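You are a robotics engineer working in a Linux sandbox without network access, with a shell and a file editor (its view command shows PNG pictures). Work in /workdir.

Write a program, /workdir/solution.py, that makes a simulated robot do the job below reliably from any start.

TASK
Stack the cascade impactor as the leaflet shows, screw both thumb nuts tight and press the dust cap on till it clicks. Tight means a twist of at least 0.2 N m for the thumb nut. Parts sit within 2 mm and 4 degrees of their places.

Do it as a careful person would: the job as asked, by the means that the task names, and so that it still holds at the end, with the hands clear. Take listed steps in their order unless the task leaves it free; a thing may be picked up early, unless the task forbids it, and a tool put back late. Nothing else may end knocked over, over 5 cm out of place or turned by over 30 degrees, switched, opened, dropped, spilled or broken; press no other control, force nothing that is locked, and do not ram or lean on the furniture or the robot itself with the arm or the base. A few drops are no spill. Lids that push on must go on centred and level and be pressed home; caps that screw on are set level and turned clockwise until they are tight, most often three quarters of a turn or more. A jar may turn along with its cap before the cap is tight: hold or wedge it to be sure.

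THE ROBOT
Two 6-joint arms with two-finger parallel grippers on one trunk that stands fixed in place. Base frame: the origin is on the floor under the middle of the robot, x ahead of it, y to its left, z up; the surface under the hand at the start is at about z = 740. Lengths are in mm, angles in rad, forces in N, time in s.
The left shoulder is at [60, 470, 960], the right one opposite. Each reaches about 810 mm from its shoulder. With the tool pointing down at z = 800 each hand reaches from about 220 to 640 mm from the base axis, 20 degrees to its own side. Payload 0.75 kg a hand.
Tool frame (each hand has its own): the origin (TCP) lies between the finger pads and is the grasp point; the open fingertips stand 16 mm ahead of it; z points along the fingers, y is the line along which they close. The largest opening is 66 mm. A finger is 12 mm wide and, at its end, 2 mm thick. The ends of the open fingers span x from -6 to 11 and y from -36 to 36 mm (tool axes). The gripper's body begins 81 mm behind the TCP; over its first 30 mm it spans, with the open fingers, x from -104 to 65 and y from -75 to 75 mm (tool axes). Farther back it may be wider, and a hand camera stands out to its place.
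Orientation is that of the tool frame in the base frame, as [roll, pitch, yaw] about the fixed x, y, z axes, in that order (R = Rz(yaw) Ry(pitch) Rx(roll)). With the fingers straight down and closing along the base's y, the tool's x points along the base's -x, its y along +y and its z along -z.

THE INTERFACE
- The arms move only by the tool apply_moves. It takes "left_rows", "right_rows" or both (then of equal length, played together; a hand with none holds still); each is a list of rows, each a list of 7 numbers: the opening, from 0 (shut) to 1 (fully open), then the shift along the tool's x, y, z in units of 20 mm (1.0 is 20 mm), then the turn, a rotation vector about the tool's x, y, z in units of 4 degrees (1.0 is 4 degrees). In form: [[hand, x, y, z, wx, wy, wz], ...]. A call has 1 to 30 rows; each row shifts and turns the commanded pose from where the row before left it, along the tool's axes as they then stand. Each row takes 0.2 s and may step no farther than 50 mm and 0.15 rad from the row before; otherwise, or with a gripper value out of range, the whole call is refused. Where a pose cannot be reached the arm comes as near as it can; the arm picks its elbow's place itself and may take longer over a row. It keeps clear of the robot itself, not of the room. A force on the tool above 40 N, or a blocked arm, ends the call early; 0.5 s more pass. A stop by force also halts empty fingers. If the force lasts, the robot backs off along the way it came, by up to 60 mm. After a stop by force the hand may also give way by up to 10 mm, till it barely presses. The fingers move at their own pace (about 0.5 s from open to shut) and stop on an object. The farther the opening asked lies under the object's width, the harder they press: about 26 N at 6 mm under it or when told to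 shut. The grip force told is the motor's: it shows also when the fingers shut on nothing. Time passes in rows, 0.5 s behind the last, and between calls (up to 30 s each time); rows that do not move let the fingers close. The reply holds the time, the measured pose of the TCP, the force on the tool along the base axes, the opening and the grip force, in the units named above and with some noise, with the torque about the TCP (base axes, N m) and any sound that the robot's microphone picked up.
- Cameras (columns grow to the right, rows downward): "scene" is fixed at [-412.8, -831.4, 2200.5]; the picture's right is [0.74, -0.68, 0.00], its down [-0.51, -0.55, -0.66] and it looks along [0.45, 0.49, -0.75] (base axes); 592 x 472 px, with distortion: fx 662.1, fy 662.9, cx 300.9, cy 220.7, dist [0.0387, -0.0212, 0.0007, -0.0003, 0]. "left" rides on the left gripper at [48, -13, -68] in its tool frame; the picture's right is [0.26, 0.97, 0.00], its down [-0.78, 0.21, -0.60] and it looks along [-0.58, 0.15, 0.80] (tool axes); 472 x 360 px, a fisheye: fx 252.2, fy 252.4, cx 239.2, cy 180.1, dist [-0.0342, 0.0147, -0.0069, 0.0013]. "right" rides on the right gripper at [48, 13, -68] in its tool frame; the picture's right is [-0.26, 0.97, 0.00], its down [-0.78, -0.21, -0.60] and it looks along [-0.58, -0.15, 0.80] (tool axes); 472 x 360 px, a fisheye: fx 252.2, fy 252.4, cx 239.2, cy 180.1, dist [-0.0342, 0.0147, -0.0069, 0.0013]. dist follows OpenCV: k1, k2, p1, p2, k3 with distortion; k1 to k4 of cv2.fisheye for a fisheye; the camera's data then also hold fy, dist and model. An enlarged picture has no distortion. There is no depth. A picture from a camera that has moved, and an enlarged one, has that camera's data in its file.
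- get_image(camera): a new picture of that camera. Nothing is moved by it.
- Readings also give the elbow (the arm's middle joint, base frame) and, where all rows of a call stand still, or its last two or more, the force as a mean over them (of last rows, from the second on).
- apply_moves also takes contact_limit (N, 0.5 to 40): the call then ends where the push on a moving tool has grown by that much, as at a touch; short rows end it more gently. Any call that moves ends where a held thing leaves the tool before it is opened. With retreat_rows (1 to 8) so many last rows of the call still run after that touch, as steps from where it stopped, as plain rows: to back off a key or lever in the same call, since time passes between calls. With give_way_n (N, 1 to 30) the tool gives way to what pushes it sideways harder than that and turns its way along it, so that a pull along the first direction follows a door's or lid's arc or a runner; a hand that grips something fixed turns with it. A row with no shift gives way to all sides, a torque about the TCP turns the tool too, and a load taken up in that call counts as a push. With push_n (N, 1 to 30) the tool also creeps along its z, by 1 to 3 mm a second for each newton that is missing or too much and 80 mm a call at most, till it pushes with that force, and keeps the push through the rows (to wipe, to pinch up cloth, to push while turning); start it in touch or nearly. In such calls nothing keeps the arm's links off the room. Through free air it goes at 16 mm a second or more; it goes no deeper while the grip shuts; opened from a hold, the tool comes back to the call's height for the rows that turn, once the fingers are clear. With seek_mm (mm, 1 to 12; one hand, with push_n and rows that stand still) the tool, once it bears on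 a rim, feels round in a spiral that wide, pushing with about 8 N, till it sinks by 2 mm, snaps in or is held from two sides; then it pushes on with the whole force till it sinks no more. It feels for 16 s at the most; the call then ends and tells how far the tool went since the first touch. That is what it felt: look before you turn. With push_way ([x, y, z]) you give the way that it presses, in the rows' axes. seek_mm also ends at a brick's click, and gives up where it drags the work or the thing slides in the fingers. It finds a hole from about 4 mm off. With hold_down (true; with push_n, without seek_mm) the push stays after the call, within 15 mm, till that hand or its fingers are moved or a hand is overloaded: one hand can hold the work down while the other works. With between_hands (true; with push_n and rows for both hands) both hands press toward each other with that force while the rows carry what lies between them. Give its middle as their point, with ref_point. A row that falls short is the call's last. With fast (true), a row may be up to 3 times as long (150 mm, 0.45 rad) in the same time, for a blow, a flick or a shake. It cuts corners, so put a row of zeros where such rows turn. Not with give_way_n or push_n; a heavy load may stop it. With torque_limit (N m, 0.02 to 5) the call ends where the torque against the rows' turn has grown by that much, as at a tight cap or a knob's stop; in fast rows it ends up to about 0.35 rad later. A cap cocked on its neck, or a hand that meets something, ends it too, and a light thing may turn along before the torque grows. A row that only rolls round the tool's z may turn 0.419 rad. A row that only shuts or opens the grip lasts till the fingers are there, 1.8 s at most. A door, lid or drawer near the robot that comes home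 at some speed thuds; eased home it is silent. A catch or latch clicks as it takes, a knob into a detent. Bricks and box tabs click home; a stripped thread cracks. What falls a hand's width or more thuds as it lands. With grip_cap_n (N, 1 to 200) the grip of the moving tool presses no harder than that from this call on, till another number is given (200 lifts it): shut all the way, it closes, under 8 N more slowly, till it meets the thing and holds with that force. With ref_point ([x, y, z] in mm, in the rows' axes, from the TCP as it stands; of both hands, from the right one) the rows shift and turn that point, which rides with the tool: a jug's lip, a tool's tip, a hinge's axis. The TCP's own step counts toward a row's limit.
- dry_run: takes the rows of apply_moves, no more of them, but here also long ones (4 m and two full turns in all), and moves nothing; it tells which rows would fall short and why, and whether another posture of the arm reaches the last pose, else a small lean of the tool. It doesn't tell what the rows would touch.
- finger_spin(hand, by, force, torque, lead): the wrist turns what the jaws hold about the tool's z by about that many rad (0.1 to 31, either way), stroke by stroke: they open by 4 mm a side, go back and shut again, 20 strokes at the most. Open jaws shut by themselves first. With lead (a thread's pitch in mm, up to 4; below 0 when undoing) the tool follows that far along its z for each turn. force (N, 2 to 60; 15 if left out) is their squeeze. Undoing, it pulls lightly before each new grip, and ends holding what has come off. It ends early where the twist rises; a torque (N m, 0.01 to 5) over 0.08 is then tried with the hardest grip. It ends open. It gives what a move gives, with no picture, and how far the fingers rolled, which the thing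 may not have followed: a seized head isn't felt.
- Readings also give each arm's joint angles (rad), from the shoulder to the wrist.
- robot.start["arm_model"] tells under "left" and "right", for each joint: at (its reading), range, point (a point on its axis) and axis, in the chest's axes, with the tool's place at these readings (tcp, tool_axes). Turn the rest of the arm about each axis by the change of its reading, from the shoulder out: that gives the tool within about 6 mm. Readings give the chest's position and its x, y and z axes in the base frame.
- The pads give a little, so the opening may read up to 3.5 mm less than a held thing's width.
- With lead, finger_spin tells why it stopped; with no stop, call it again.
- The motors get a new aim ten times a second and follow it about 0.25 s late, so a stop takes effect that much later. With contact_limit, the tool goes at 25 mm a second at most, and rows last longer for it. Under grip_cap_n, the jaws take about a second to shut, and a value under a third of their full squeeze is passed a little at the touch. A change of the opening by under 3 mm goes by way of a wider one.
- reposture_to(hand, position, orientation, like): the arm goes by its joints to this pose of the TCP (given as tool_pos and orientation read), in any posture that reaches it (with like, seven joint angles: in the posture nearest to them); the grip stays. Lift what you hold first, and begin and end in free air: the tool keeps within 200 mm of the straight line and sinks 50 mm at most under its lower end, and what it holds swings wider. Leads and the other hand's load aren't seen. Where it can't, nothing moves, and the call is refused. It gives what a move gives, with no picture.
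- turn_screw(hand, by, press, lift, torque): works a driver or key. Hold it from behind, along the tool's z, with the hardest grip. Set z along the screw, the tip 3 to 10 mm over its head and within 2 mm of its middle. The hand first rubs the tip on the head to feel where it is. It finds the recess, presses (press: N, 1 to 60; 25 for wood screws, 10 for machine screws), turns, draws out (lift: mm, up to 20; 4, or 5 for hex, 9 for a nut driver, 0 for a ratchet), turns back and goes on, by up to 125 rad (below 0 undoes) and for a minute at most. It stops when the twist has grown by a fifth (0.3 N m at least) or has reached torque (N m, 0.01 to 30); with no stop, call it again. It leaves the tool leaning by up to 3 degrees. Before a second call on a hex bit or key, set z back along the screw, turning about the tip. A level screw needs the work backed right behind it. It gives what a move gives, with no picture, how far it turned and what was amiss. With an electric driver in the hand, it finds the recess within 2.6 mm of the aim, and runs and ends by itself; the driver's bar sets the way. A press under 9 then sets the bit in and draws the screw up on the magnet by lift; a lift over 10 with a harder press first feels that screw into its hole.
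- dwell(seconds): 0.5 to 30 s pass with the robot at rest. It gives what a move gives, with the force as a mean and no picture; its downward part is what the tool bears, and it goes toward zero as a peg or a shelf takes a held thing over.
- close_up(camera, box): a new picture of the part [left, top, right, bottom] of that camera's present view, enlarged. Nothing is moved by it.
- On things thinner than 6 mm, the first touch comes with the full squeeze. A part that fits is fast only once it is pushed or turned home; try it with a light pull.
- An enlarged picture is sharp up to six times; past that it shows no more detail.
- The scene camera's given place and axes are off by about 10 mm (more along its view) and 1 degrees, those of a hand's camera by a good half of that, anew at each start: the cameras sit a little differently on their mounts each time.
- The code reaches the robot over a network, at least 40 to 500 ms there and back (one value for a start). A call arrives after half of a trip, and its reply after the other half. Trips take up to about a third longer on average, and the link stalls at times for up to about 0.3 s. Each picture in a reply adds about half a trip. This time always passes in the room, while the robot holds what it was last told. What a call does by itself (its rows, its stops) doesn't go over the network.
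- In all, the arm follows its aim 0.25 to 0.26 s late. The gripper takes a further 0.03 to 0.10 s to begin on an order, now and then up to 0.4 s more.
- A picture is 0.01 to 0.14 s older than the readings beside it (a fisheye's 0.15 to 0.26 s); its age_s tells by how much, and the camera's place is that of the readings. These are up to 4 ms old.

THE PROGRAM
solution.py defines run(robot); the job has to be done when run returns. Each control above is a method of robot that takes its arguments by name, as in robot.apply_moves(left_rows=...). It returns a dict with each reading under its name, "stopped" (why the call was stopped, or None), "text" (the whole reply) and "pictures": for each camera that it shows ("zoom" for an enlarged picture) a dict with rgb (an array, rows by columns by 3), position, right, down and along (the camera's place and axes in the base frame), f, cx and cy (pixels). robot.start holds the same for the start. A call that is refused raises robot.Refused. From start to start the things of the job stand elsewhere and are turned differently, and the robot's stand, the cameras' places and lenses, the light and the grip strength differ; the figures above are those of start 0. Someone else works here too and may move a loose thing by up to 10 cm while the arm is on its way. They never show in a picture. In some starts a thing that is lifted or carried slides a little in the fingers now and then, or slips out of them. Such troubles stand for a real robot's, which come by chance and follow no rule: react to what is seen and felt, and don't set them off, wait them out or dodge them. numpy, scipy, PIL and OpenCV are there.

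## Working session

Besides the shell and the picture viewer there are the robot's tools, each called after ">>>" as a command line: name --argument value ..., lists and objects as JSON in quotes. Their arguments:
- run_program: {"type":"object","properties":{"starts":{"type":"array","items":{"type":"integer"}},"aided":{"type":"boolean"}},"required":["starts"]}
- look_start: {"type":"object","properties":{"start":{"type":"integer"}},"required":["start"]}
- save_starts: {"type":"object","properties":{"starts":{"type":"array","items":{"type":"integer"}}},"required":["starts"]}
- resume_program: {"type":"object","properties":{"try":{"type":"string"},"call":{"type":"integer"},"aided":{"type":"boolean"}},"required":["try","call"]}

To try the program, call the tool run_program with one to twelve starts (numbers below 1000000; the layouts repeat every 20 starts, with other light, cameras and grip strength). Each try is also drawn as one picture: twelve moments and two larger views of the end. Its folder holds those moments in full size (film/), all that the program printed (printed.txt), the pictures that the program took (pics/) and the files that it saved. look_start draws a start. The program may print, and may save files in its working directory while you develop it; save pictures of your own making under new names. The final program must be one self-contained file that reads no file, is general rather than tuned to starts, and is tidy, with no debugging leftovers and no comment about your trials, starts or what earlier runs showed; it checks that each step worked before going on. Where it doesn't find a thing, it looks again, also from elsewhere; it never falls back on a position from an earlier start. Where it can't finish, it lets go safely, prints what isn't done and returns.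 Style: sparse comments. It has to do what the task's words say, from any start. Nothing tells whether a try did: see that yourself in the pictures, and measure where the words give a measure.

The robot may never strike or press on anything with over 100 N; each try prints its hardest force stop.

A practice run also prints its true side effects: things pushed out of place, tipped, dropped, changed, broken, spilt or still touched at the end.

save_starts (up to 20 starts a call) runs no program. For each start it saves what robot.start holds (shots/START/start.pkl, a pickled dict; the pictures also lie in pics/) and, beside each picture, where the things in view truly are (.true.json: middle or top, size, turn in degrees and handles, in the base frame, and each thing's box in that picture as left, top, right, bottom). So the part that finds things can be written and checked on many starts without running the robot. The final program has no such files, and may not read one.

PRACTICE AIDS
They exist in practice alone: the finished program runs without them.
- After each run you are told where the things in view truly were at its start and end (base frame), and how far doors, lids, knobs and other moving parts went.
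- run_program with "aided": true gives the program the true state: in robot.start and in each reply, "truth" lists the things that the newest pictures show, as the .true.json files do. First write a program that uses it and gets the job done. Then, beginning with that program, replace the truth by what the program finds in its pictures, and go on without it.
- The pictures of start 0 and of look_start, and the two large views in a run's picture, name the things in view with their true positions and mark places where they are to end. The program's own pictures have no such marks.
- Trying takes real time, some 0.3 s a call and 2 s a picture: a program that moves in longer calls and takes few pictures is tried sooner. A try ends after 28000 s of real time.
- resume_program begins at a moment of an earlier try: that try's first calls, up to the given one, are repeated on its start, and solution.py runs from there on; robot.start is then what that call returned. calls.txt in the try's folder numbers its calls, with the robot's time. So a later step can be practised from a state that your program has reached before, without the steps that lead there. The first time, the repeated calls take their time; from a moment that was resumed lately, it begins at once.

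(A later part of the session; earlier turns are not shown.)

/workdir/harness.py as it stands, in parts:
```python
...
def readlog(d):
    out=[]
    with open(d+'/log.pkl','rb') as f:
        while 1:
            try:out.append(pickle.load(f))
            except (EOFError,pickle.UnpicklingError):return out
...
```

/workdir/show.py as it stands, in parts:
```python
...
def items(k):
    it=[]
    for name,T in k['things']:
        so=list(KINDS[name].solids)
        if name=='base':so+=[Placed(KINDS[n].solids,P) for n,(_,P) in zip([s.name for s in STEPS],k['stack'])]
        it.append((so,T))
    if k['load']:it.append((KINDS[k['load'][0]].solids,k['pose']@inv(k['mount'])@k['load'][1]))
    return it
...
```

```bash
cd /workdir && cat src/h_arm.py src/i_plan.py src/j_hand.py
```

```text
from g_world import *

FULL_GAP = 66.0
COMPLIANCE = np.array([3, 2.7, 2.6, 15, 15, 30]) / 1000
ROW_SHIFT, ROW_TURN = 20.0, np.radians(4)


class Setback(Exception):
    """A step did not go as planned."""


class Stopped(Setback):
    """The robot ended a move early."""


def joint_distance(a, b):
    """Roughly how far the hand's parts move between two postures, in mm."""
    return max(np.linalg.norm((b - a) * [500, 450, 350, 200, 250, 150]), 0.1)


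class Arm:
    """Moves one arm by joint readings, allowing for its sag and friction."""

    def __init__(self, side, robot, world):
        self.side, self.robot, self.world = side, robot, world
        self.opening = FULL_GAP
        self.trim, self.drag = np.zeros(6), np.zeros(6)
        self.way = np.zeros(6)
        self.load, self.grip = None, None
        self.clicked = False
        self.outward = np.sign(SHOULDER[side][1])
        self.rest = inverse(side, frame(leaning(-0.6 * self.outward, -0.2), (300, 420 * self.outward, 1010)))
        self.read(robot.start)
        self.aim = self.q.copy()

    def read(self, reply):
        side = self.side
        told = frame(Rotation.from_euler('xyz', reply[side + '_orientation']).as_matrix(), reply[side + '_tool_pos'])
        coarse = np.array(reply[side + '_joint angles'])[[0, 1, 3, 4, 5, 6]]
        if side == 'left':
            coarse = coarse * [-1, 1, 1, -1, 1, -1]
        fine = inverse(side, told, coarse, -0.1)
        self.q = coarse if fine is None or np.abs(fine - coarse).max() > 0.02 else fine
        self.gap = reply[side + '_finger_gap']
        self.force, self.torque = np.array(reply[side + '_ft_force']), np.array(reply[side + '_ft_torque'])
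        heard = str(reply.get('heard'))
        self.clicked = (self.clicked or 'snap' in heard or 'click' in heard) and 'pop' not in heard
        return reply

    @property
    def pose(self):
        return self.world.tool(self.side, self.q)

    def aim_for(self, q, way=0):
        """The aim at which the joints come to q, moving this way (-1 to 1) against their friction."""
        weight = weight_torques(self.side, q)
        sag = COMPLIANCE * weight + [0, 0.00175, 0, 0, 0, 0]
        friction = np.array([2, 3.75, 2.8, 1, 1.8, 1]) + np.array([0, 1, 1, 0, 0, 0]) * weight
        return q + self.trim + way * (self.drag + friction / 1000) - sag

    def play(self, aims=(), rest=2, **options):
        rows, hand = [], float(np.clip(self.opening / FULL_GAP, 0, 1))
        for aim in aims:
            stride = difference(forward(self.side, aim), forward(self.side, self.aim))
            parts = int(max(np.linalg.norm(stride[:3]) / 45, np.linalg.norm(stride[3:]) / 0.135)) + 1
            for q in np.linspace(self.aim, aim, parts + 1)[1:]:
                step = inv(forward(self.side, self.aim)) @ forward(self.side, q)
                rows.append(np.r_[hand, step[:3, 3] / ROW_SHIFT, rotvec(step[:3, :3]) / ROW_TURN].tolist())
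                self.aim = q
        rows += [[hand] + [0.0] * 6] * rest
        for k in range(0, len(rows), 30):
            reply = self.read(self.robot.apply_moves(**{self.side + '_rows': rows[k:k + 30]}, **options))
            if reply['stopped']:
                self.aim = self.q
                raise Stopped(f"{self.side} arm stopped: {reply['stopped']}")
        return reply

    def reposture(self, q):
        T = forward(self.side, q)
        self.read(self.robot.reposture_to(hand=self.side, position=T[:3, 3].tolist(),
                                          orientation=Rotation.from_matrix(T[:3, :3]).as_euler('xyz').tolist()))
        self.aim, self.trim = q, np.zeros(6)

    def follow(self, waypoints, step=25.0):
        """Passes through joint readings, easing in and out."""
        route = np.array([self.q, *waypoints])
        marks = np.cumsum([0] + [joint_distance(a, b) for a, b in zip(route, route[1:])])
        count = int(marks[-1] / step) + 3
        speed = np.minimum(np.minimum(np.arange(count), np.arange(count)[::-1]) + 0.5, 3)
        run = np.cumsum(speed) / speed.sum() * marks[-1]
        self.play([self.aim_for(q) for q in np.stack([np.interp(run, marks, joint) for joint in route.T], 1)])

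    def joints(self, T, near=None):
        q = self.world.joints(self.side, T, self.q if near is None else near, 0.0)
        if q is None:
            raise Setback(f'{self.side} arm cannot reach {np.round(T[:3, 3])}')
        return q

    def glide(self, T, step=5.0, **options):
        """Goes slowly along a straight line to a pose."""
        here = self.pose
        change = difference(T, here)
        turn = np.linalg.norm(change[3:])
        count = int(max(np.linalg.norm(change[:3]) / step, turn / 0.05)) + 2
        route = [self.joints(nudge(here, change * t)) for t in np.sin(np.linspace(0, np.pi / 2, count + 1))]
        way = self.joints(nudge(here, change * np.repeat([1, turn > 0.02], 3))) - self.q
        self.way = way = np.clip(way / 0.0007, -1, 1)
        aims = [self.aim_for(q, way) for q in route[1:]]
        return self.play([self.aim_for(route[0], way / 2), *aims, aims[-1], self.aim_for(route[-1])], rest=0, **options)

    def sweep(self, poses, **options):
        """Follows a curve closely, leading each joint against its friction."""
        route = [self.q]
        for T in poses:
            route.append(self.joints(T, route[-1]))
        ways = np.clip(np.gradient(route[1:], axis=0) / 0.001, -1, 1)
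        aims = [self.aim_for(q, way) for q, way in zip(route[1:], ways)]
        return self.play([*aims, self.aim_for(route[-1])], rest=0, **options)

    def settle(self, T, within=0.5, tries=5):
        """Corrects what friction has left of the way to a pose."""
        for _ in range(tries):
            miss = difference(T, self.pose)
            turn = np.linalg.norm(miss[3:])
            if np.linalg.norm(miss[:3] / within) < 1 and turn < 0.02:
                return True
            short = np.clip(self.joints(nudge(self.pose, miss * np.repeat([1, 0.4], 3))) - self.q, -0.008, 0.008)
            self.trim = np.clip(self.trim + 0.3 * short, -0.01, 0.01)
            self.drag = np.clip(self.drag + 0.25 * short * self.way, -0.002, 0.006)
            self.glide(T)
        return False

    def press(self, q, point, force):
        """Loads the soft joints so that the hand, staying at q, pushes straight down at this point."""
        axes, points = joint_axes(self.side, q)
        torques = (np.cross(point - points, -force * UP) * axes).sum(1) / 1000
        return self.play(np.linspace(self.aim, self.aim_for(q) + COMPLIANCE * torques, 4)[1:], rest=0)

    def look(self):
        view = EdgeView(self.robot.get_image(camera=self.side)['pictures'][self.side])
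        view.side, view.q, view.gap = self.side, self.q, self.gap
        return view
from h_arm import *
import itertools

STAND_FRONT, STAND_TOP, WALL_BEHIND_LEAFLET = 178.0, 840.0, 120.0
LEAST_WRIST_BEND = 0.33


def prism(outline, y_from, y_to, spacing=11.0):
    """Points over a body with this (x, z) outline."""
    outline = np.array(outline, float)
    rim = np.vstack([np.linspace(a, b, int(np.linalg.norm(b - a) / spacing) + 1, endpoint=False)
                     for a, b in zip(outline, np.roll(outline, -1, 0))])
    ys = np.linspace(y_from, y_to, int((y_to - y_from) / spacing) + 2)
    return np.array([(x, y, z) for x, z in rim for y in ys] +
                    [(x, y, z) for x, z in (rim[::2] + rim.mean(0)) / 2 for y in (y_from, y_to)])


def hand_body(side):
    y = 15 if side == 'right' else -15
    return np.vstack([prism([(-20, -70), (20, -70), (20, -100), (-20, -100)], -76, 76),
                      prism([(42, -77), (55, -67), (70, -86), (55, -98), (25, -110)], y - 11, y + 11),
                      prism([(-20, -90), (-105, -97), (-118, -119), (-80, -142), (-25, -125)], -29, 29),
                      prism([(-28, -110), (28, -110), (28, -225), (-28, -225)], -30, 30, 20)])


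def finger_points(gap):
    sections = np.concatenate([Fingers(gap).sections(side) for side in (-1, 1)], 1)
    return np.vstack([sections, (sections[1:] + sections[:-1]) / 2]).reshape(-1, 3)


def outline_points(solids):
    return np.vstack([s.fixed[::4, :3] for s in solids])


class Planner:
    """Keeps one arm, and what it holds, clear of the room."""

    def __init__(self, arm):
        self.arm, self.world = arm, arm.world
        self.body = hand_body(arm.side)

    def cloud(self, gap, load=None, grip=None):
        held = [apply(grip, outline_points(load.solids))] if load else []
        return np.vstack([self.body, finger_points(gap), *held])

    def reach(self, T, margin=0.03):
        q = self.world.joints(self.arm.side, T, margin=margin)
        return q if q is not None and q[4] > LEAST_WRIST_BEND else None

    def clearance(self, postures, cloud, ignore=(), table=True):
        world, side = self.world, self.arm.side
        P, girth = [], []
        for q in postures:
            T = world.tool(side, q)
            P += [apply(T, cloud), np.linspace(apply(T, (0, 0, -HAND_LENGTH)), elbow_of(side, q), 12)]
            girth += [np.zeros(len(cloud)), np.full(12, 45.0)]
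        P, girth = np.vstack(P), np.concatenate(girth)
        x, y, z = apply(inv(world.leaflet), P).T
        face = z * np.sin(LEAFLET_LEAN) - x * np.cos(LEAFLET_LEAN)
        gaps = [beyond(face - 8, np.abs(y) - LEAFLET_HALF_WIDTH - 12, z - LEAFLET_HEIGHT, x - 120) - girth,
                beyond(P[:, 0] - STAND_FRONT, P[:, 2] - STAND_TOP) - girth,
                world.leaflet[0, 3] + WALL_BEHIND_LEAFLET - P[:, 0] - girth]
        if table:
            gaps.append(P[:, 2] - TABLE - girth)
        for thing in world.on_table():
            T = world.pose(thing)
            near = P[:, 2] - girth < TABLE + thing.kind.height + 70
            near &= np.hypot(P[:, 0] - T[0, 3], P[:, 1] - T[1, 3]) - girth < thing.kind.radius + 30
            if thing not in ignore and near.any():
                gaps.append(distance(thing.solids, apply(inv(T), P[near])) - girth[near])
        return min(g.min() for g in gaps)

    def route(self, goal, margin=14.0):
        """Joint waypoints to the goal by the shortest way that stays clear."""
        arm = self.arm
        cloud = self.cloud(max(arm.gap, arm.opening), arm.load, arm.grip)
        nodes = [arm.q, goal, arm.rest]
        for q in (arm.q, goal, (arm.q + goal) / 2):
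            T = self.world.tool(arm.side, q)
            inward = unit((SHOULDER[arm.side] - T[:3, 3]) * [1, 1, 0])
            for rise, shift in itertools.product((0, 35, 80, 150, 230), (0, 90 * inward, -70 * T[:3, 2] * [1, 1, 0])):
                via = self.reach(frame(T[:3, :3], T[:3, 3] + rise * UP + shift))
                if via is not None and self.clearance([via], cloud) > margin:
                    nodes.append(via)
        ends = [min(self.clearance([q], cloud) - 2, margin) for q in nodes[:2]]
        length = np.array([[joint_distance(a, b) for b in nodes] for a in nodes])
        slack = {}

        def spare(i, j):
            if (i, j) not in slack:
                wanted = min([margin] + [ends[k] for k in (i, j) if k < 2])
                slack[i, j] = self.clearance(np.linspace(nodes[i], nodes[j], int(length[i, j] / 12) + 2), cloud) - wanted
            return slack[i, j]

        paths = [(0, *vias, 1) for n in range(3) for vias in itertools.permutations(range(2, len(nodes)), n)]
        for path in sorted(paths, key=lambda p: sum(length[leg] + 10 for leg in zip(p, p[1:]))):
            if all(spare(*leg) >= 0 for leg in zip(path, path[1:])):
                return [nodes[k] for k in path[1:]]
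        raise Setback(f'no free way for the {arm.side} arm')
from i_plan import *
from harness import note  # dev

PAD = np.array([3.7, 0.0, 10.0])
TIGHT = 0.26
Grasp = namedtuple('Grasp', 'cost hand heading lean q roll', defaults=[0.0])


def wide(kind):
    return min(kind.width + 16, FULL_GAP)


def grip_pose(kind, place, heading, lean, roll=0.0):
    R = rot(roll * rot_z(heading)[:3, 0]) @ leaning(heading, lean)
    lowest = min((R @ (x, 0, FINGERTIP))[2] for x in FINGER[0, 1:3])
    height = max(kind.tip_height, 1 + wide(kind) / 2 * abs(roll))
    return frame(R, place + np.r_[-(R @ PAD)[:2], height - lowest])


def backed(T, back, up):
    """A tool pose drawn back against its heading, and raised."""
    return frame(T[:3, :3], T[:3, 3] - back * unit(np.cross(T[:3, 1], UP)) + up * UP)


def hover(T, scale=1.0):
    return backed(T, 60 * scale * max(-T[2, 0], 0), 42 * scale * -T[2, 2])


def tilt(T):
    return np.arccos(np.clip(T[2, 2], -1, 1))


def yaw_of(T):
    return np.arctan2(T[1, 0], T[0, 0])


def heading_of(T):
    return np.arctan2(-T[0, 1], T[1, 1])


def cheapest(options):
    return sorted((o for o in options if o.cost < np.inf), key=lambda o: o.cost)


class Hand(Planner):
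    """One arm with its camera: looks, picks and sets down."""

    view, lean = None, 0.0

    def look(self, *first):
        arm, world = self.arm, self.world
        view = self.view = arm.look()
        world.mask_fingers(view)
        if arm.load:
            arm.grip = self.between_fingers(arm.load, arm.grip)
            view.carried.append((arm.load.solids, inv(world.mount[arm.side]) @ arm.grip))
        before = arm.pose  # dev
        seen = world.update(view, first)
        note('look', arm.side, [t.name for t in first if t not in seen], len(seen), difference(arm.pose, before) * [1, 1, 1, 1e3, 1e3, 1e3], view=view, hand=self)  # dev
        return all(t in seen for t in first)

    def between_fingers(self, thing, expected):
        """Where the last picture shows a thing in the tool's frame, though it may have slid or pivoted."""
        view, solids = self.view, thing.solids
        view.pose, view.blockers = self.world.mount[view.side], view.carried[:1]
        pivots = [frame(rot_y(a), PAD) @ frame(None, -PAD) @ expected for a in np.radians(np.arange(-30, 31, 3))]
        starts = sorted((view.search(solids, T, 16, (0.94, 0.97, 1.0, 1.03, 1.06)) for T in pivots), key=lambda s: -s[0])
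        fits = [view.fit(solids, T, spread(2.0, 0.04), widths=(3, 2, 1.5, 1, 1))
                for T in (expected, starts[0][1], starts[1][1])]
        fit = max(fits, key=lambda f: f.match + 0.03 * (f is fits[0]))
        note('load', [round(float(f.match), 2) for f in fits], difference(fit.pose, expected) * [1, 1, 1, 57.3, 57.3, 57.3], self.arm.gap)  # dev
        return fit.pose if fit.match > 0.3 else expected

    def travel(self, T):
        goal = self.reach(T, 0.0)
        if goal is None:
            raise Setback(f'{self.arm.side} arm cannot reach {np.round(T[:3, 3])}')
        self.arm.follow(self.route(goal), 18.0 if self.arm.load else 28.0)

    def park(self):
        if joint_distance(self.arm.q, self.arm.rest) > 30:
            self.arm.follow(self.route(self.arm.rest), 28.0)

    def rate(self, poses, cloud, ignore=(), least=3.0):
        """What it costs to pass through these poses (infinite if out of reach or too tight), and the first posture."""
        postures = [self.reach(T) for T in poses]
        if any(q is None for q in postures):
            return np.inf, None
        room = [self.clearance([q], cloud, ignore, table=False) for q in (*postures, (postures[0] + postures[1]) / 2)]
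        if min(room) < least:
            return np.inf, None
        strain = max(0.2 * abs(q[3]) + 0.1 * abs(q[5]) + 3 * max(0.7 - q[4], 0) + 3 * max(0.9 - q[2], 0)
                     + 2 * max(q[2] - 2.4, 0) for q in postures)
        return np.sum(6 / np.minimum(room, 20) - 0.3) + strain, postures[0]

    def grasps(self, thing, T, lean, rolls=(0,)):
        """Ways to take or leave a thing that stands on the table at this pose."""
        headings = np.radians(np.arange(-180, 180, 10))
        if thing.name == 'yoke bar':
            headings = yaw_of(T) + np.array([0, np.pi])
        cloud, found = self.cloud(wide(thing.kind)), []
        for heading, roll in itertools.product(headings, rolls):
            G = grip_pose(thing.kind, T[:3, 3], heading, lean, roll)
            cost, q = self.rate([hover(G, 1.3), G, backed(G, 0, 36)], cloud, [thing], 4.0)
            found.append(Grasp(cost + 30 * abs(roll), self, heading, lean, q, roll))
        return cheapest(found)

    def pick(self, thing, grasp):
        arm, world = self.arm, self.world

        def goal():
            return grip_pose(thing.kind, world.pose(thing)[:3, 3], grasp.heading, grasp.lean, grasp.roll)

        arm.opening, self.lean = wide(thing.kind), grasp.lean
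        self.travel(hover(goal(), 1.3))
        world.unsettle(thing, 1.5)
        if not self.look(thing):
            raise Setback(f'the {thing.name} is not where it was')
        arm.glide(backed(goal(), 0, 4), 7.0)
        if not self.look(thing):
            raise Setback(f'the {thing.name} is not between the fingers')
        arm.glide(goal())
        arm.settle(goal(), np.array([1.0, 1.0, 0.7]), 3)
        note('at grip', difference(arm.pose, goal()) * [1, 1, 1, 1e3, 1e3, 1e3])  # dev
        self.close_on(thing, world.pose(thing))
        arm.glide(backed(arm.pose, 0, 36), 7.0)
        self.look()

    def squeeze(self, thing):
        self.arm.opening = thing.kind.width - 10
        self.arm.play()
        if not -5 < self.arm.gap - thing.kind.width < 2:
            raise Setback(f'the fingers missed the {thing.name}')

    def loosen(self, thing, room=9.0):
        self.arm.opening = thing.kind.width + room
        self.arm.play()

    def turn(self, poses, warily):
        """One stroke on a nut; tells whether it met resistance."""
        for part in np.array_split(poses, len(poses) // 3 if warily else 1):
            self.arm.sweep(part)
            note('turned', self.arm.force, self.arm.torque * 100)  # dev
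            if self.arm.torque[2] > 0.18:
                return True
        return False

    def wring(self, thing, poses):
        """Turns in small steps, at first empty to feel the wrist's own friction; gives the twist reached beyond that."""
        arm, felt = self.arm, []
        for T in poses:
            if len(felt) == 3:
                self.squeeze(thing)
            arm.play([arm.aim_for(arm.joints(T))], rest=0)
            felt.append(arm.torque[2])
            twist = np.sort(felt)[-2:][0] - max(np.mean(felt[:3][-2:]), 0.04)
            if twist > TIGHT + 0.12:
                break
        note('wring', np.array(felt) * 100)  # dev
        self.loosen(thing)
        return twist

    def close_on(self, thing, T):
        arm = self.arm
        self.squeeze(thing)
        arm.load, arm.grip, thing.loose = thing, inv(arm.pose) @ T, False
        arm.grip[:3, :3] = rot(np.cross(arm.grip[:3, 2], arm.grip[:3, 2] * [1, 0, 1])) @ arm.grip[:3, :3]
        arm.grip[1, 3] = 0

    def carrying(self, T, grasp):
        """The tool pose that brings the load upright to this pose."""
        R, grip = leaning(grasp.heading, grasp.lean), self.arm.grip
        for _ in range(2):
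            R = rot(np.cross(R @ grip[:3, 2], UP)) @ R
        if self.arm.load.name == 'yoke bar':
            x, y, _ = T[:3, :3].T @ R @ grip[:3, 0]
            R = rot_z(-np.arctan(y / x)) @ R
        return frame(R, T[:3, 3] - R @ grip[:3, 3])

    def release(self):
        thing, self.arm.load = self.arm.load, None
        self.loosen(thing, 4.0)

    def set_down(self, put, spot):
        arm, thing = self.arm, self.arm.load

        def goal():
            R = leaning(put.heading, put.lean)
            rim = thing.kind.radius * np.sin(tilt(frame(R) @ arm.grip))
            G = frame(R, spot[:3, 3] - R @ arm.grip[:3, 3] + (0.3 * rim - 1) * UP)
            return backed(G, 0, max(grip_pose(thing.kind, spot[:3, 3], put.heading, put.lean)[2, 3] - 2 - G[2, 3], 0))

        self.travel(backed(goal(), 0, 36))
        self.look()
        arm.glide(goal())
        self.world.put(thing, arm.pose @ arm.grip, 3.0)
        thing.loose = True
        self.release()
        arm.opening = wide(thing.kind)
        arm.glide(hover(arm.pose, 1.3), 7.0)
        self.look(thing)

    def back_out(self):
        """Lets go of anything but a load, and rises clear of the work."""
        arm = self.arm
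        arm.play()
        if arm.load and arm.gap < arm.load.kind.width - 6:
            arm.load = None
        if not arm.load and arm.gap > arm.opening + 3:
            arm.opening = arm.gap + 6
            arm.play()
        if joint_distance(arm.q, arm.rest) > 60:
            for rise in (45, 30, 15):
                if self.reach(backed(arm.pose, 0, rise), 0.0) is not None:
                    arm.glide(backed(arm.pose, 0, rise), 4.0)
                    break
```

```bash
cd /workdir && cat src/k_job.py src/l_fit.py harness.py
```

```text
from j_hand import *

# Where each hand looks from: x, y outward, z, heading inward, lean.
OUTLOOKS = np.array([(380, 440, 1000, 1.5, -0.45), (420, 330, 1000, 1.2, -0.3), (300, 300, 1000, 1.6, -0.3),
                     (410, 170, 1010, 1.4, -0.2), (310, 120, 1010, 1.6, -0.15), (360, 30, 1020, 1.5, 0.0)])
OUTLOOK_SHIFTS = [(0, 0, 0, 0, 0), (15, -20, -10, -0.15, 0.08), (-15, 40, -10, 0.1, -0.1)]
# A part's place on the base (along the rods' line, height) and how far above it the part first engages.
Step = namedtuple('Step', 'name along level entry')
STEPS = [Step('filter holder', 0, 35, SPIGOT), Step('collection plate', 0, 46, SPIGOT),
         Step('blue stage', 0, 57, SPIGOT), Step('collection plate', 0, 71, SPIGOT),
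         Step('green stage', 0, 82, SPIGOT), Step('collection plate', 0, 96, SPIGOT),
         Step('yellow stage', 0, 107, SPIGOT), Step('collection plate', 0, 121, SPIGOT),
         Step('red stage', 0, 132, SPIGOT), Step('inlet cone', 0, 146, SPIGOT), Step('yoke bar', 0, 169, 32),
         Step('thumb nut', -ROD_OFFSET, 178, 11), Step('thumb nut', ROD_OFFSET, 178, 11), Step('dust cap', 0, 191, 10)]
Transfer = namedtuple('Transfer', 'cost thing take put')


def swing(take, put):
    """How far a load tips on the way between two postures."""
    side = take.hand.arm.side
    upright = forward(side, take.q)[2, :3]
    return np.arccos(min(forward(side, (take.q + put.q) / 2)[2, :3] @ upright, 1))


def transfers(thing, takes, puts):
    return [Transfer(take.cost + put.cost + 8 * swing(take, put) + joint_distance(take.q, put.q) / 400, thing, take, put)
            for take in takes for put in puts]


def approach(G, step, hand):
    """Rings come in between the rods; other parts wait to one side, where they do not hide their place."""
    if step.entry == SPIGOT:
        return backed(G, 60, step.entry + 12)
    return backed(G, 0, step.entry + 14) @ frame(None, (0, 25 * hand.arm.outward, 0))


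def rate_delivery(G, step, hand, least=1.5):
    cloud = hand.cloud(KINDS[step.name].width + 4)
    return hand.rate([approach(G, step, hand), backed(G, 0, step.entry + 8), G], cloud, least=least)


class Bench:
    """Finds the parts on the table and gets them into a hand."""

    def __init__(self, robot):
        self.robot, self.world = robot, World()
        self.hands = [Hand(Arm(side, robot, self.world)) for side in SHOULDER]
        self.tours = 0

    def make_room(self, hand=None):
        for other in self.hands:
            if other is not hand:
                other.park()

    def tour(self):
        """Pictures of the whole table, each time from somewhat different places."""
        views, outlooks = [], OUTLOOKS + OUTLOOK_SHIFTS[self.tours % len(OUTLOOK_SHIFTS)]
        for hand in self.hands:
            arm, own = hand.arm, []
            arm.opening = FULL_GAP
            for x, y, z, heading, lean in outlooks:
                arm.follow([inverse(arm.side, frame(leaning(-heading * arm.outward, lean), (x, y * arm.outward, z)))], 35.0)
                own.append(arm.look())
            arm.follow([arm.rest], 35.0)
            if not self.tours:
                self.world.find_mount(own)
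            views += own
        for view in views:
            self.world.mask_fingers(view)
        self.tours += 1
        return views

    def prepare(self):
        for hand in self.hands:
            hand.arm.reposture(hand.arm.rest)
        self.world.survey(self.tour())
        for _ in range(2):
            if not all(thing.known for thing in self.world.things):
                self.world.review(self.tour())

    def seat(self, step):
        return self.world.pose(self.world.base) @ frame(None, (step.along, 0, step.level))

    def deliveries(self, hand, step, lean):
        seat, found = self.seat(step), []
        if step.entry == SPIGOT:
            turns = [side + skew for side in (-90, 90) for skew in (0, -5, 5, -10, 10, -15, 15)]
        else:
            turns = range(0, 360, 180 if step.name == 'yoke bar' else 10)
        for heading in yaw_of(seat) + np.radians(turns):
            cost, q = rate_delivery(grip_pose(KINDS[step.name], seat[:3, 3], heading, lean), step, hand)
            found.append(Grasp(cost, hand, heading, lean, q))
        return cheapest(found)[:4]

    def ways_in(self, step):
        leans = (47, 52, 57) if step.entry == SPIGOT else (0, 15, 30, 45)
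        found = [self.deliveries(hand, step, lean) for hand in self.hands for lean in np.radians(leans)]
        return [puts for puts in found if puts]

    def ways_off(self, thing):
        for leans, rolls in (((-30, 0, 25, 45), [0]), (range(-40, 51, 10), [0, -0.11, 0.11])):
            found = [hand.grasps(thing, self.world.pose(thing), lean, rolls)[:6]
                     for hand in self.hands for lean in np.radians(leans)]
            if any(found):
                return sorted((takes for takes in found if takes), key=lambda takes: takes[0].cost)[:6]
        return []

    def direct(self, thing, T, ways):
        return cheapest(t for puts in ways for t in transfers(thing, puts[0].hand.grasps(thing, T, puts[0].lean), puts))[:1]

    def across(self, thing, ways, spot):
        return cheapest(t for takes in ways for t in transfers(thing, takes, takes[0].hand.grasps(thing, spot, takes[0].lean)))[:1]

    def free_spots(self, thing):
        """Poses on the mat with room around them, nearest to the thing first."""
        world = self.world
        P = np.array([(x, y, TABLE + 7) for x in np.arange(280, world.leaflet[0, 3] - 50, 20) for y in range(-360, 361, 20)])
        room = np.min([distance(t.solids, apply(inv(world.pose(t)), P)) for t in world.on_table() if t is not thing], 0)
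        room = np.minimum(room, world.leaflet[0, 3] - P[:, 0]) - thing.kind.radius
        merit = np.where(room > 12, 6 * np.minimum(room, 45) - np.linalg.norm(P - world.pose(thing)[:3, 3], axis=1), -np.inf)
        while merit.max() > -np.inf:
            x, y, _ = P[merit.argmax()]
            merit[np.linalg.norm(P[:, :2] - (x, y), axis=1) < 45] = -np.inf
            for yaw in np.radians((0, 45, 90, 135) if thing.name == 'yoke bar' else (0,)):
                yield frame(rot_z(yaw), (x, y, TABLE))

    def relay(self, thing, ways, limit):
        """A move across the table that leaves the thing better placed for going in."""
        fair = min(puts[0].cost for puts in ways) + 3.5
        takes, best = self.ways_off(thing) if limit > fair else [], None
        for spot in self.free_spots(thing):
            if not takes or limit < fair:
                break
            for onward in self.direct(thing, spot, ways):
                for move in self.across(thing, takes, spot) if onward.cost < limit else []:
                    best, limit = (move, spot), onward.cost - 0.5
        return best

    def take(self, transfer):
        hand = transfer.take.hand
        self.make_room(hand)
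        note('==', transfer.thing.name, hand.arm.side, np.array([transfer.cost, transfer.take.cost, transfer.put.cost]), np.degrees([transfer.take.heading, transfer.put.heading, transfer.put.lean, transfer.take.roll, swing(transfer.take, transfer.put)]))  # dev
        hand.pick(transfer.thing, transfer.take)

    def put_aside(self, hand):
        arm, thing = hand.arm, hand.arm.load
        self.world.put(thing, arm.pose @ arm.grip, 3.0)
        held = Grasp(0.0, hand, heading_of(arm.pose), hand.lean, arm.q)
        moves = [(move, spot) for spot in itertools.islice(self.free_spots(thing), 24)
                 for move in self.across(thing, [[held]], spot)]
        if not moves:
            raise Setback(f'no free place for the {thing.name}')
        move, spot = min(moves, key=lambda m: m[0].cost)
        hand.set_down(move.put, spot)

    def fetch(self, step):
        """Picks up a part for this step, handing it on over the table where that helps."""
        world, ways = self.world, self.ways_in(step)
        things = [t for t in world.named(step.name) if t in world.on_table()]
        if not things or not world.base.known:
            raise Setback(f"the {'base' if things else step.name} is not in sight")
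        plans = cheapest(t for thing in things for t in self.direct(thing, world.pose(thing), ways))
        for thing in things if ways else []:
            relay = self.relay(thing, ways, plans[0].cost - 4 if plans else np.inf)
            if relay:
                move, spot = relay
                self.take(move)
                move.put.hand.set_down(move.put, spot)
                plans = self.direct(thing, world.pose(thing), self.ways_in(step))
                break
        if not plans:
            raise Setback(f'no way to bring the {step.name} to its place')
        self.take(plans[0])
        return plans[0].put
from k_job import *
from harness import save  # dev

STROKE_STEP, THREAD_LEAD = np.radians(7.5), 1.25 / (2 * np.pi)
NUT_RUN = 7.0
TRIES = 7


class Job(Bench):
    """Builds the impactor step by step."""

    def __init__(self, robot):
        super().__init__(robot)
        self.done, self.part = 0, None
        self.mounted = False

    def watch_base(self, hand):
        self.world.unsettle(self.world.base, 0.7)
        if hand.look(self.world.base):
            return True
        self.world.unsettle(self.world.base, 3.0)
        note('BASE NOT SEEN')  # dev
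        return self.world.confirm(hand.view, self.world.base)

    def sight(self, hand, solids):
        """The base's pose as these of its parts alone show it in the last picture; they have some play."""
        view, base = hand.view, self.world.base
        view.pose, T = hand.arm.pose @ self.world.mount[view.side], self.world.pose(base)
        view.blockers = view.carried + [([s for s in base.solids if s not in solids], inv(view.pose) @ T)]
        fit = view.fit(solids, T, spread((1.5, 1.5, 0.1), (0.0005, 0.0005, 0.01)), widths=(4, 3, 2, 1.5, 1, 1))
        note('sight', round(fit.match, 2), round(fit.shown, 2), difference(fit.pose, T) * [1, 1, 1, 1e3, 1e3, 1e3])  # dev
        return fit.pose if fit.match > 0.4 and fit.shown > 0.1 else T

    def come_near(self, step, put):
        hand = put.hand
        hand.travel(approach(hand.carrying(self.seat(step), put), step, hand))
        if not self.watch_base(hand):
            raise Setback('the base is not where it was')
        if rate_delivery(hand.carrying(self.seat(step), put), step, hand, 0.3)[0] == np.inf:
            raise Setback(f'the {step.name} has slid too far in the fingers')

    def lower(self, put, seat, start, end):
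        """Lines the load up just above `start` and lowers it to `end`; tells how high above the seat it stays."""
        hand, arm = put.hand, put.hand.arm
        G = hand.carrying(seat, put)
        arm.glide(backed(G, 0, start + 2))
        arm.settle(backed(G, 0, start + 2), np.array([0.6, 0.6, 2.0]))
        note('above', difference(arm.pose, G) * [1, 1, 1, 1e3, 1e3, 1e3], arm.force)  # dev
        arm.glide(backed(G, 0, end), 2.0)
        note('down', difference(arm.pose, G) * [1, 1, 1, 1e3, 1e3, 1e3], arm.force)  # dev
        return (arm.pose @ arm.grip)[2, 3] - seat[2, 3]

    def stack(self, step, put):
        hand = put.hand
        for _ in range(4):
            hand.arm.glide(backed(hand.carrying(self.seat(step), put), 0, step.entry + 6), 6.0)
            self.watch_base(hand)
            if self.lower(put, self.seat(step), step.entry, -1) < step.entry - 1.3:
                return
        raise Setback(f'the {step.name} does not go in')

    def slip_over(self, step, put, pegs):
        """Brings the load down over pegs: (solids, height at which the load meets them, how far it must go on)."""
        hand, arm = put.hand, put.hand.arm
        for _ in range(4):
            seats = [self.sight(hand, solids) @ frame(None, (step.along, 0, step.level)) for solids, _, _ in pegs]
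            arm.glide(backed(hand.carrying(seats[0], put), 0, step.entry + 7))
            if all(self.lower(put, seat, top, top - depth - 5.5) < top - depth for seat, (_, top, depth) in zip(seats, pegs)):
                return seats[-1]
            G = hand.carrying(seats[0], put)
            arm.glide(backed(G, 0, step.entry + 8), 3.0)
            arm.glide(approach(G, step, hand))
            self.watch_base(hand)
        raise Setback(f'the {step.name} does not go on')

    def insert(self, step, put):
        hand, arm = put.hand, put.hand.arm
        tube = self.world.base.solids[13:14]
        self.come_near(step, put)
        if step.name == 'yoke bar':
            seat = self.slip_over(step, put, [(tube, step.entry, 3), (RODS, ROD_TOP - step.level, 3)])
            arm.glide(backed(hand.carrying(seat, put), 0, 1), 3.0)
        elif step.name == 'thumb nut':
            self.slip_over(step, put, [([RODS[step.along > 0]], step.entry, 2)])
        elif step.name == 'dust cap':
            self.slip_over(step, put, [(tube, step.entry, 4)])
        else:
            self.stack(step, put)

    def mount(self, step):
        put = self.fetch(step)
        hand, arm = put.hand, put.hand.arm
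        self.part = arm.load
        for other in self.hands:
            other.arm.clicked = False
        for _ in range(3):
            self.insert(step, put)
            away = backed(hand.carrying(self.seat(step), put), 60 * (step.entry == SPIGOT), step.entry + 14)
            hand.release()
            self.watch_base(hand)
            T = arm.pose @ hand.between_fingers(self.part, arm.grip)
            height = T[2, 3] - self.seat(step)[2, 3] - NUT_RUN * (step.name == 'thumb nut')
            note('seat', (inv(self.seat(step)) @ T)[:3, 3], np.degrees(T[:2, 2]))  # dev
            if height < 1.8 + 1.5 * (step.name == 'dust cap') and tilt(T) < 0.02 + 0.8 / self.part.kind.radius:
                self.mounted = True
                arm.glide(away, 8.0)
                return
            hand.close_on(self.part, T)
            arm.glide(backed(arm.pose, 0, step.entry + 10), 3.0)
            hand.look()
        raise Setback(f'the {step.name} does not sit in its place')

    def strokes(self, step):
        """The hand, lean and run of headings (clockwise) that turn a nut best."""
        kind, place, found = KINDS[step.name], self.seat(step)[:3, 3], []
        headings = -STROKE_STEP * np.arange(round(2 * np.pi / STROKE_STEP))
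        for hand, lean in itertools.product(self.hands, np.radians((0, 10, 20, 30, 40))):
            cloud = hand.cloud(kind.width + 9)
            poses = [grip_pose(kind, place, heading, lean) for heading in headings]
            rated = 2 * [hand.rate([backed(G, 0, 29), G], cloud) for G in poses]
            for count, k in itertools.product((7, 10, 13, 17, 21), range(len(headings))):
                costs, postures = zip(*rated[k:k + count])
                if max(costs) < np.inf and np.abs(np.diff(postures, axis=0)).max() < 3 * STROKE_STEP:
                    cost = np.mean(costs) + 8 * lean + 50 / count
                    found.append(Grasp(cost, hand, headings[k] + headings[:count], lean, postures[0]))
        if not found:
            raise Setback('no hand can turn the thumb nut')
        return cheapest(found)[0]

    def screw(self, step):
        plan, nut = self.strokes(step), self.part
        hand, arm, headings = plan.hand, plan.hand.arm, plan.heading
        first = headings[0]
        note('screw', arm.side, np.degrees([plan.lean, headings[0], headings[-1]]))  # dev
        self.make_room(hand)
        place = home = self.seat(step)[:3, 3] + NUT_RUN * UP

        def pose(heading, up=0.0):
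            return grip_pose(nut.kind, place + up * UP, heading, plan.lean)

        def find():
            if not self.watch_base(hand):
                raise Setback('the base is not where it was')
            expected = frame(None, np.r_[self.seat(step)[:2, 3], place[2]])
            seen = (arm.pose @ hand.between_fingers(nut, inv(arm.pose) @ expected))[:3, 3]
            note('nut', seen - self.seat(step)[:3, 3], seen - home)  # dev
            # Aim a little toward where the nut first stood, or the loose base wanders with the strokes.
            return seen + np.clip(0.3 * (home - seen), -1, 1) * [1, 1, 0]

        arm.opening = nut.kind.width + 9
        hand.travel(pose(first, 22))
        place = find()
        for _ in range(int(18 * np.pi / np.ptp(headings)) + 6):
            arm.settle(pose(first), np.array([0.8, 0.8, 1.5]), 3)
            hand.squeeze(nut)
            low = place[2] - self.seat(step)[2, 3] < 1.6
            snug = hand.turn([pose(h, (h - first) * THREAD_LEAD) for h in headings[1:]], low)
            hand.loosen(nut)
            turned = (first + 0.5 - heading_of(arm.pose)) % (2 * np.pi) - 0.5
            arm.sweep([pose(first - a) for a in np.linspace(turned, 0, int(abs(turned) / STROKE_STEP) + 3)])
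            place = find()
            if snug and place[2] - self.seat(step)[2, 3] < 1.6:
                arm.settle(pose(first), np.array([0.7, 0.7, 1.5]), 3)
                if hand.wring(nut, [pose(first - a) for a in np.radians(np.arange(2, 45, 1.5))]) > TIGHT:
                    arm.glide(backed(arm.pose, 0, 25))
                    return
        raise Setback('the thumb nut does not get tight')

    def press_home(self, step):
        """Pushes on the cap with the shut fingers till it clicks."""
        puts = cheapest(puts[0]._replace(cost=puts[0].cost + 4 * puts[0].lean) for puts in self.ways_in(step))
        if not puts:
            raise Setback('no hand can press the dust cap')
        put, cap = puts[0], self.part
        hand, arm, R = put.hand, put.hand.arm, leaning(put.heading, put.lean)
        tip = np.array([FINGER[0, 2] if put.lean else PAD[0], 0, FINGERTIP])

        def touch(up):
            return frame(R, self.seat(step)[:3, 3] + (cap.kind.height + up) * UP - R @ tip)

        self.make_room(hand)
        hand.travel(touch(14))
        if not self.watch_base(hand):
            raise Setback('the base is not where it was')
        arm.opening = 4.0
        arm.glide(touch(5))
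        arm.settle(touch(5), np.array([0.8, 0.8, 2.0]))
        arm.glide(touch(0), 2.0)
        q, point = arm.q, apply(arm.pose, tip)
        for force in range(8, 57, 4):
            arm.press(q, point, force)
            note('press', force, arm.force, arm.pose[:3, 3] - self.world.tool(arm.side, q)[:3, 3], arm.clicked)  # dev
            if arm.force[2] > (12 if any(h.arm.clicked for h in self.hands) else 31):
                break
        arm.press(arm.q, point, 0)
        arm.glide(touch(20))
        if not any(h.arm.clicked for h in self.hands):
            raise Setback('the dust cap does not click')

    def recover(self):
        """Empties the hands, draws them back and looks at the whole table again."""
        for hand in self.hands:
            hand.back_out()
            if hand.arm.load:
                self.put_aside(hand)
        self.make_room()
        for hand in self.hands:
            hand.arm.reposture(hand.arm.rest)
        for thing in self.world.things:
            thing.loose = not thing.built_in
        self.world.review(self.tour())
        if self.mounted:
            self.mounted = not self.part.known
            self.part.loose = self.part.known

    def accomplish(self, step):
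        for attempt in range(TRIES):
            try:
                if attempt:
                    self.recover()
                if not self.mounted:
                    self.mount(step)
                if step.name == 'thumb nut':
                    self.screw(step)
                elif step.name == 'dust cap':
                    self.press_home(step)
                self.world.base.solids.append(Placed(self.part.solids, frame(None, (step.along, 0, step.level))))
                self.part.built_in, self.mounted = True, False
                return True
            except (Setback, self.robot.Refused) as trouble:
                print(f'{step.name}: {trouble}')
                note('SETBACK', step.name, trouble)  # dev
                save(self, 'x')  # dev
        return False

    def withdraw(self):
        for hand in self.hands:
            try:
                if hand.arm.load:
                    hand.back_out()
                    self.put_aside(hand)
                hand.park()
            except (Setback, self.robot.Refused) as trouble:
                print(trouble)

    def work(self):
        while self.done < len(STEPS) and self.accomplish(STEPS[self.done]):
            self.done += 1
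            save(self, self.done)  # dev
        self.withdraw()
        left = ', '.join(step.name for step in STEPS[self.done:])
        print(f'Not done: {left}.' if left else 'The impactor is stacked, both nuts are tight and the cap is on.')


def run(robot):
    job = Job(robot)
    job.prepare()
    save(job, 0)  # dev
    job.work()
import pickle,time
class Logged:
    def __init__(self,robot):
        self._r=robot;self.start=robot.start;self.Refused=robot.Refused;self.n=0;CUR[0]=self;self._f=open('log.pkl','wb')
        self._put(dict(n=0,name='start',kw={},r=dict(robot.start)))
    def _put(self,d):
        d['wall']=time.time();pickle.dump(d,self._f);self._f.flush()
    def __getattr__(self,name):
        if name.startswith('_'):raise AttributeError(name)
        fn=getattr(self._r,name)
        def call(**kw):
            r=fn(**kw);self.n+=1
            self._put(dict(n=self.n,name=name,kw=kw,r=dict(r)))
            return r
        return call
def readlog(d):
    out=[]
    with open(d+'/log.pkl','rb') as f:
        while 1:
            try:out.append(pickle.load(f))
            except (EOFError,pickle.UnpicklingError):return out
CUR=[None]
def note(*a,view=None,hand=None):
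    import numpy as np
    r=CUR[0]
    if r is None:
        print(*a);return
    with np.printoptions(precision=1,suppress=True,linewidth=220):
        with open('out.txt','a') as f:print(r.n,*a,file=f)
    if view is not None:
        w=hand.world
        with open('looks.pkl','ab') as f:
            pickle.dump(dict(n=r.n,side=view.side,q=view.q,gap=view.gap,pose=view.pose,mount=w.mount[view.side],
              things=[(t.name,w.pose(t)) for t in w.on_table()],stack=[(getattr(s,'name',None),s.pose) for s in w.base.solids[4:]],
              load=(hand.arm.load.name,hand.arm.grip) if hand.arm.load else None),f)
class P(pickle.Pickler):
    def persistent_id(self,o):return 'robot' if isinstance(o,Logged) else None
def save(job,tag):
    with open(f'state_{tag}_{CUR[0].n}.pkl','wb') as f:P(f).dump(job)
def restore(path,robot=None):
    u=pickle.Unpickler(open(path,'rb'));u.persistent_load=lambda pid:robot
    return u.load()
```

```bash
cd /workdir && export OMP_NUM_THREADS=1 && cat sm.py tmp/ins.py tmp/pl.py show.py && ls runs/021_start1 | head -40 && python - <<'E'
from harness import readlog
import numpy as np,collections
for s in (1,4):
    L=readlog(f'runs/021_start{s}')
    t=[d['r'].get('time_s') for d in L];w=[d['wall'] for d in L]
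    print(s,len(L),[x for x in t if x][-1],w[-1]-w[0],collections.Counter(d['name'] for d in L))
    c=collections.defaultdict(float)
    rows=0
    for a,b in zip(L,L[1:]):
        c[b['name']]+=b['wall']-a['wall']
        rows+=max([len(v) for k,v in b['kw'].items() if k.endswith('rows')]+[0])
    print(dict(c),rows)
E
```

```text
# sm.py RUN : short summary of each try of a run
import sys,glob,re
from harness import readlog
for d in sorted(glob.glob(f'/workdir/runs/{sys.argv[1]}*'),key=lambda d:int(d.split('start')[-1])):
    try:o=open(d+'/out.txt').read().split('\n')
    except Exception as e:print(d,e);continue
    L=readlog(d);c=lambda k:sum(k in l for l in o)
    print('##',d.split('/')[-1],'calls',len(L),'wall %.0f'%(L[-1]['wall']-L[0]['wall']),'picks',c(' == '),'downs',c(' down '),'seats',c(' seat '),'wrings',c(' wring '),[(x['n'],x['r']['heard']) for x in L if x['r'].get('heard')])
    for l in o:
        if re.search('SETBACK|STOP|BASE NOT|review|found',l):print('  ',re.sub(r"review .* lost",'lost',l)[:170])
# true offset of the held part from its place (base axes: along rods, across) at 'above'/'down' notes
import sys,glob,re;sys.path[:0]=['/workdir/src','/workdir']
from harness import *
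from l_fit import *
np.set_printoptions(precision=1,suppress=True,linewidth=200)
for d in sorted(glob.glob('runs/'+sys.argv[1]+'*')):
  L=readlog(d);print(d)
  for l in open(d+'/out.txt'):
    w=l.split();n=int(w[0])
    if w[1]=='==':name=w[2]+' '+w[3];side=w[4];ang=np.array(re.findall(r'\[([^\]]*)\]',l)[1].split(),float)
    if w[1] in('above','down') and any(k in name for k in sys.argv[2:]):
        e=np.array(re.findall(r'\[([^\]]*)\]',l)[0].split(),float);tr=L[n]['r']['truth'];p=np.array(L[n]['r'][side+'_tool_pos'])
        t=min((t for t in tr if t['name']==name),key=lambda t:np.linalg.norm(p-t['centre']));b=[t for t in tr if 'base' in t['name']][0]
        B=frame(rot_z(np.radians(b['yaw'])),(*b['centre'][:2],739.3));o=apply(inv(B),t['centre'])
        if 'nut' in name:o[0]-=48*np.sign(o[0])
        H=rot_z(np.radians(ang[1])).T;o=H@B[:3,:3]@o;e=H@e[:3]
        o[2]-={'thumb nut':185.5,'yoke bar':173.5,'dust cap':198.5}[name]
        s=f"true {o} err {o-e}"+(f" yaw {(t['yaw']-b['yaw']+90)%180-90:.0f}" if 'yoke' in name else '')+f" t{t['tilt']}"
        if w[1]=='above':a=s
        else:print(n,name[:4],int(ang[2]),a,'|',f"down true {o} z {e[2]}",f"t{t['tilt']}")
# offline planning test on true layouts
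import sys,time;sys.path.insert(0,'/workdir')
from dev import *
from l_fit import *
class Fake:
    def __init__(s,k):s.start=pickle.load(open(f'/workdir/shots/{k}/start.pkl','rb'))
def make(k,seed=0):
    job=Job(Fake(k));W=job.world;free=list(W.things);np.random.default_rng(seed).shuffle(free)
    for u in TR[k]:
        T=frame(rot_z(np.radians(u['yaw'])),(*u['centre'][:2],TABLE))
        if u['name']=='leaflet':W.leaflet=T@frame(rot_z(np.pi/2))@frame(None,(-57.5,0,0));continue
        t=[t for t in free if t.name.split()[-1]==u['name'].split()[-1]][0];free.remove(t);W.put(t,T,1)
    return job
if __name__=='__main__':
  for k in map(int,sys.argv[1:]):
    job=make(k);W=job.world;out=[];t0=time.time()
    for step in STEPS:
        ways=job.ways_in(step);things=[t for t in W.named(step.name) if t in W.on_table()]
        if not things:out.append('none');continue
        plans=cheapest(t for thing in things for t in job.direct(thing,W.pose(thing),ways));tag=''
        limit=plans[0].cost-5 if plans else np.inf
        if ways and limit>min(p[0].cost for p in ways)+2:
            for thing in things:
                r=job.relay(thing,ways,limit)
                if r:
                    tag=f'[{limit+5:.0f}>{r[0].take.hand.arm.side[0]}{r[0].cost:.0f}]';W.put(thing,r[1],1);plans=job.direct(thing,W.pose(thing),job.ways_in(step));break
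        if plans:
            p=plans[0];out.append(f'{tag}{p.take.hand.arm.side[0].upper()}{np.degrees(p.put.lean):.0f}:{p.cost:.0f}/{p.put.cost:.0f}/s{np.degrees(swing(p.take,p.put)):.0f}');t=p.thing
        else:out.append(f'FAIL{len(ways)}');t=things[0]
        t.loose=False;W.base.solids.append(Placed(t.solids,frame(None,(step.along,0,step.level))))
    print(k,W.x[W.base.slot].round(1),' '.join(out),round(time.time()-t0),flush=True)
# show.py RUN n1 n2 ... [-r raw] [-s scale] [-c cols] [-g gain] [-b l,t,r,b]
import sys;sys.path.insert(0,'/workdir')
from dev import *
from harness import *
from l_fit import *
def looks(d):
    out={}
    with open(d+'/looks.pkl','rb') as f:
        while 1:
            try:x=pickle.load(f);out[x['n']]=x
            except EOFError:return out
def rundir(k):return sorted(glob.glob(f'/workdir/runs/{k}*'))[0] if not os.path.isdir(f'/workdir/runs/{k}') else f'/workdir/runs/{k}'
def items(k):
    it=[]
    for name,T in k['things']:
        so=list(KINDS[name].solids)
        if name=='base':so+=[Placed(KINDS[n].solids,P) for n,(_,P) in zip([s.name for s in STEPS],k['stack'])]
        it.append((so,T))
    if k['load']:it.append((KINDS[k['load'][0]].solids,k['pose']@inv(k['mount'])@k['load'][1]))
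    return it
def draw(v,it,scale,gain):
    im=cv2.resize((255*(v.rgb/255.)**(1/gain)).astype(np.uint8),None,fx=scale,fy=scale,interpolation=cv2.INTER_CUBIC)
    base=list(v.blockers)
    for so,T in it:
        v.blockers=base+[(s,inv(v.pose)@U) for s,U in it if s is not so]
        E=v.model_edges(so,T)[0]
        for p in v.trace(E,T)[0]:
            x,y=np.round((p+.5)*scale-.5).astype(int);im[y:y+1+(scale>2),x:x+1+(scale>2)]=(255,0,255) if so is not it[-1][0] else (255,255,0)
    return im
if __name__=='__main__':
    a=sys.argv[1:];o=dict(s=1.5,c=2,g=1.2,b=None);raw='-r' in a
    if raw:a.remove('-r')
    for k in list(o):
        if '-'+k in a:i=a.index('-'+k);o[k]=eval(a[i+1]);del a[i:i+2]
    d=rundir(a[0]);L=readlog(d);K=looks(d) if os.path.exists(d+'/looks.pkl') else {};ims=[]
    for n in map(int,a[1:]):
        v=EdgeView(list(L[n]['r']['pictures'].values())[0]);it=[]
        if (n in K or n-1 in K) and not raw:
            k=K.get(n) or K[n-1];v.pose=k['pose'];v.blockers=[([SolidFingers(k['gap'])],inv(k['mount']))];it=items(k)
        im=draw(v,it,o['s'],o['g'])
        if o['b']:l,t,r,b=[int(x*o['s']) for x in o['b']];im=im[t:b,l:r].copy()
        cv2.putText(im,str(n),(5,18),0,.6,(255,255,0),2);ims.append(im)
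    grid(ims,o['c'],'/workdir/tmp/a.png')
calls.txt
film
film.png
log.pkl
looks.pkl
out.txt
pics
printed.txt
solution.py
state_0_28.pkl
state_10_270.pkl
state_11_314.pkl
state_12_533.pkl
state_13_787.pkl
state_14_815.pkl
state_1_64.pkl
state_2_88.pkl
state_3_121.pkl
state_4_139.pkl
state_5_163.pkl
state_6_181.pkl
state_7_205.pkl
state_8_226.pkl
state_9_248.pkl
state_x_442.pkl
state_x_576.pkl
1 817 1635.2 1750.3233861923218 Counter({'apply_moves': 635, 'get_image': 175, 'reposture_to': 6, 'start': 1})
{'reposture_to': 2.7647554874420166, 'apply_moves': 1579.723474264145, 'get_image': 167.83515644073486} 5606
4 930 1994.5 2078.046176671982 Counter({'apply_moves': 739, 'get_image': 184, 'reposture_to': 6, 'start': 1})
{'reposture_to': 3.430809736251831, 'apply_moves': 1898.824194908142, 'get_image': 175.7911720275879} 5931
```

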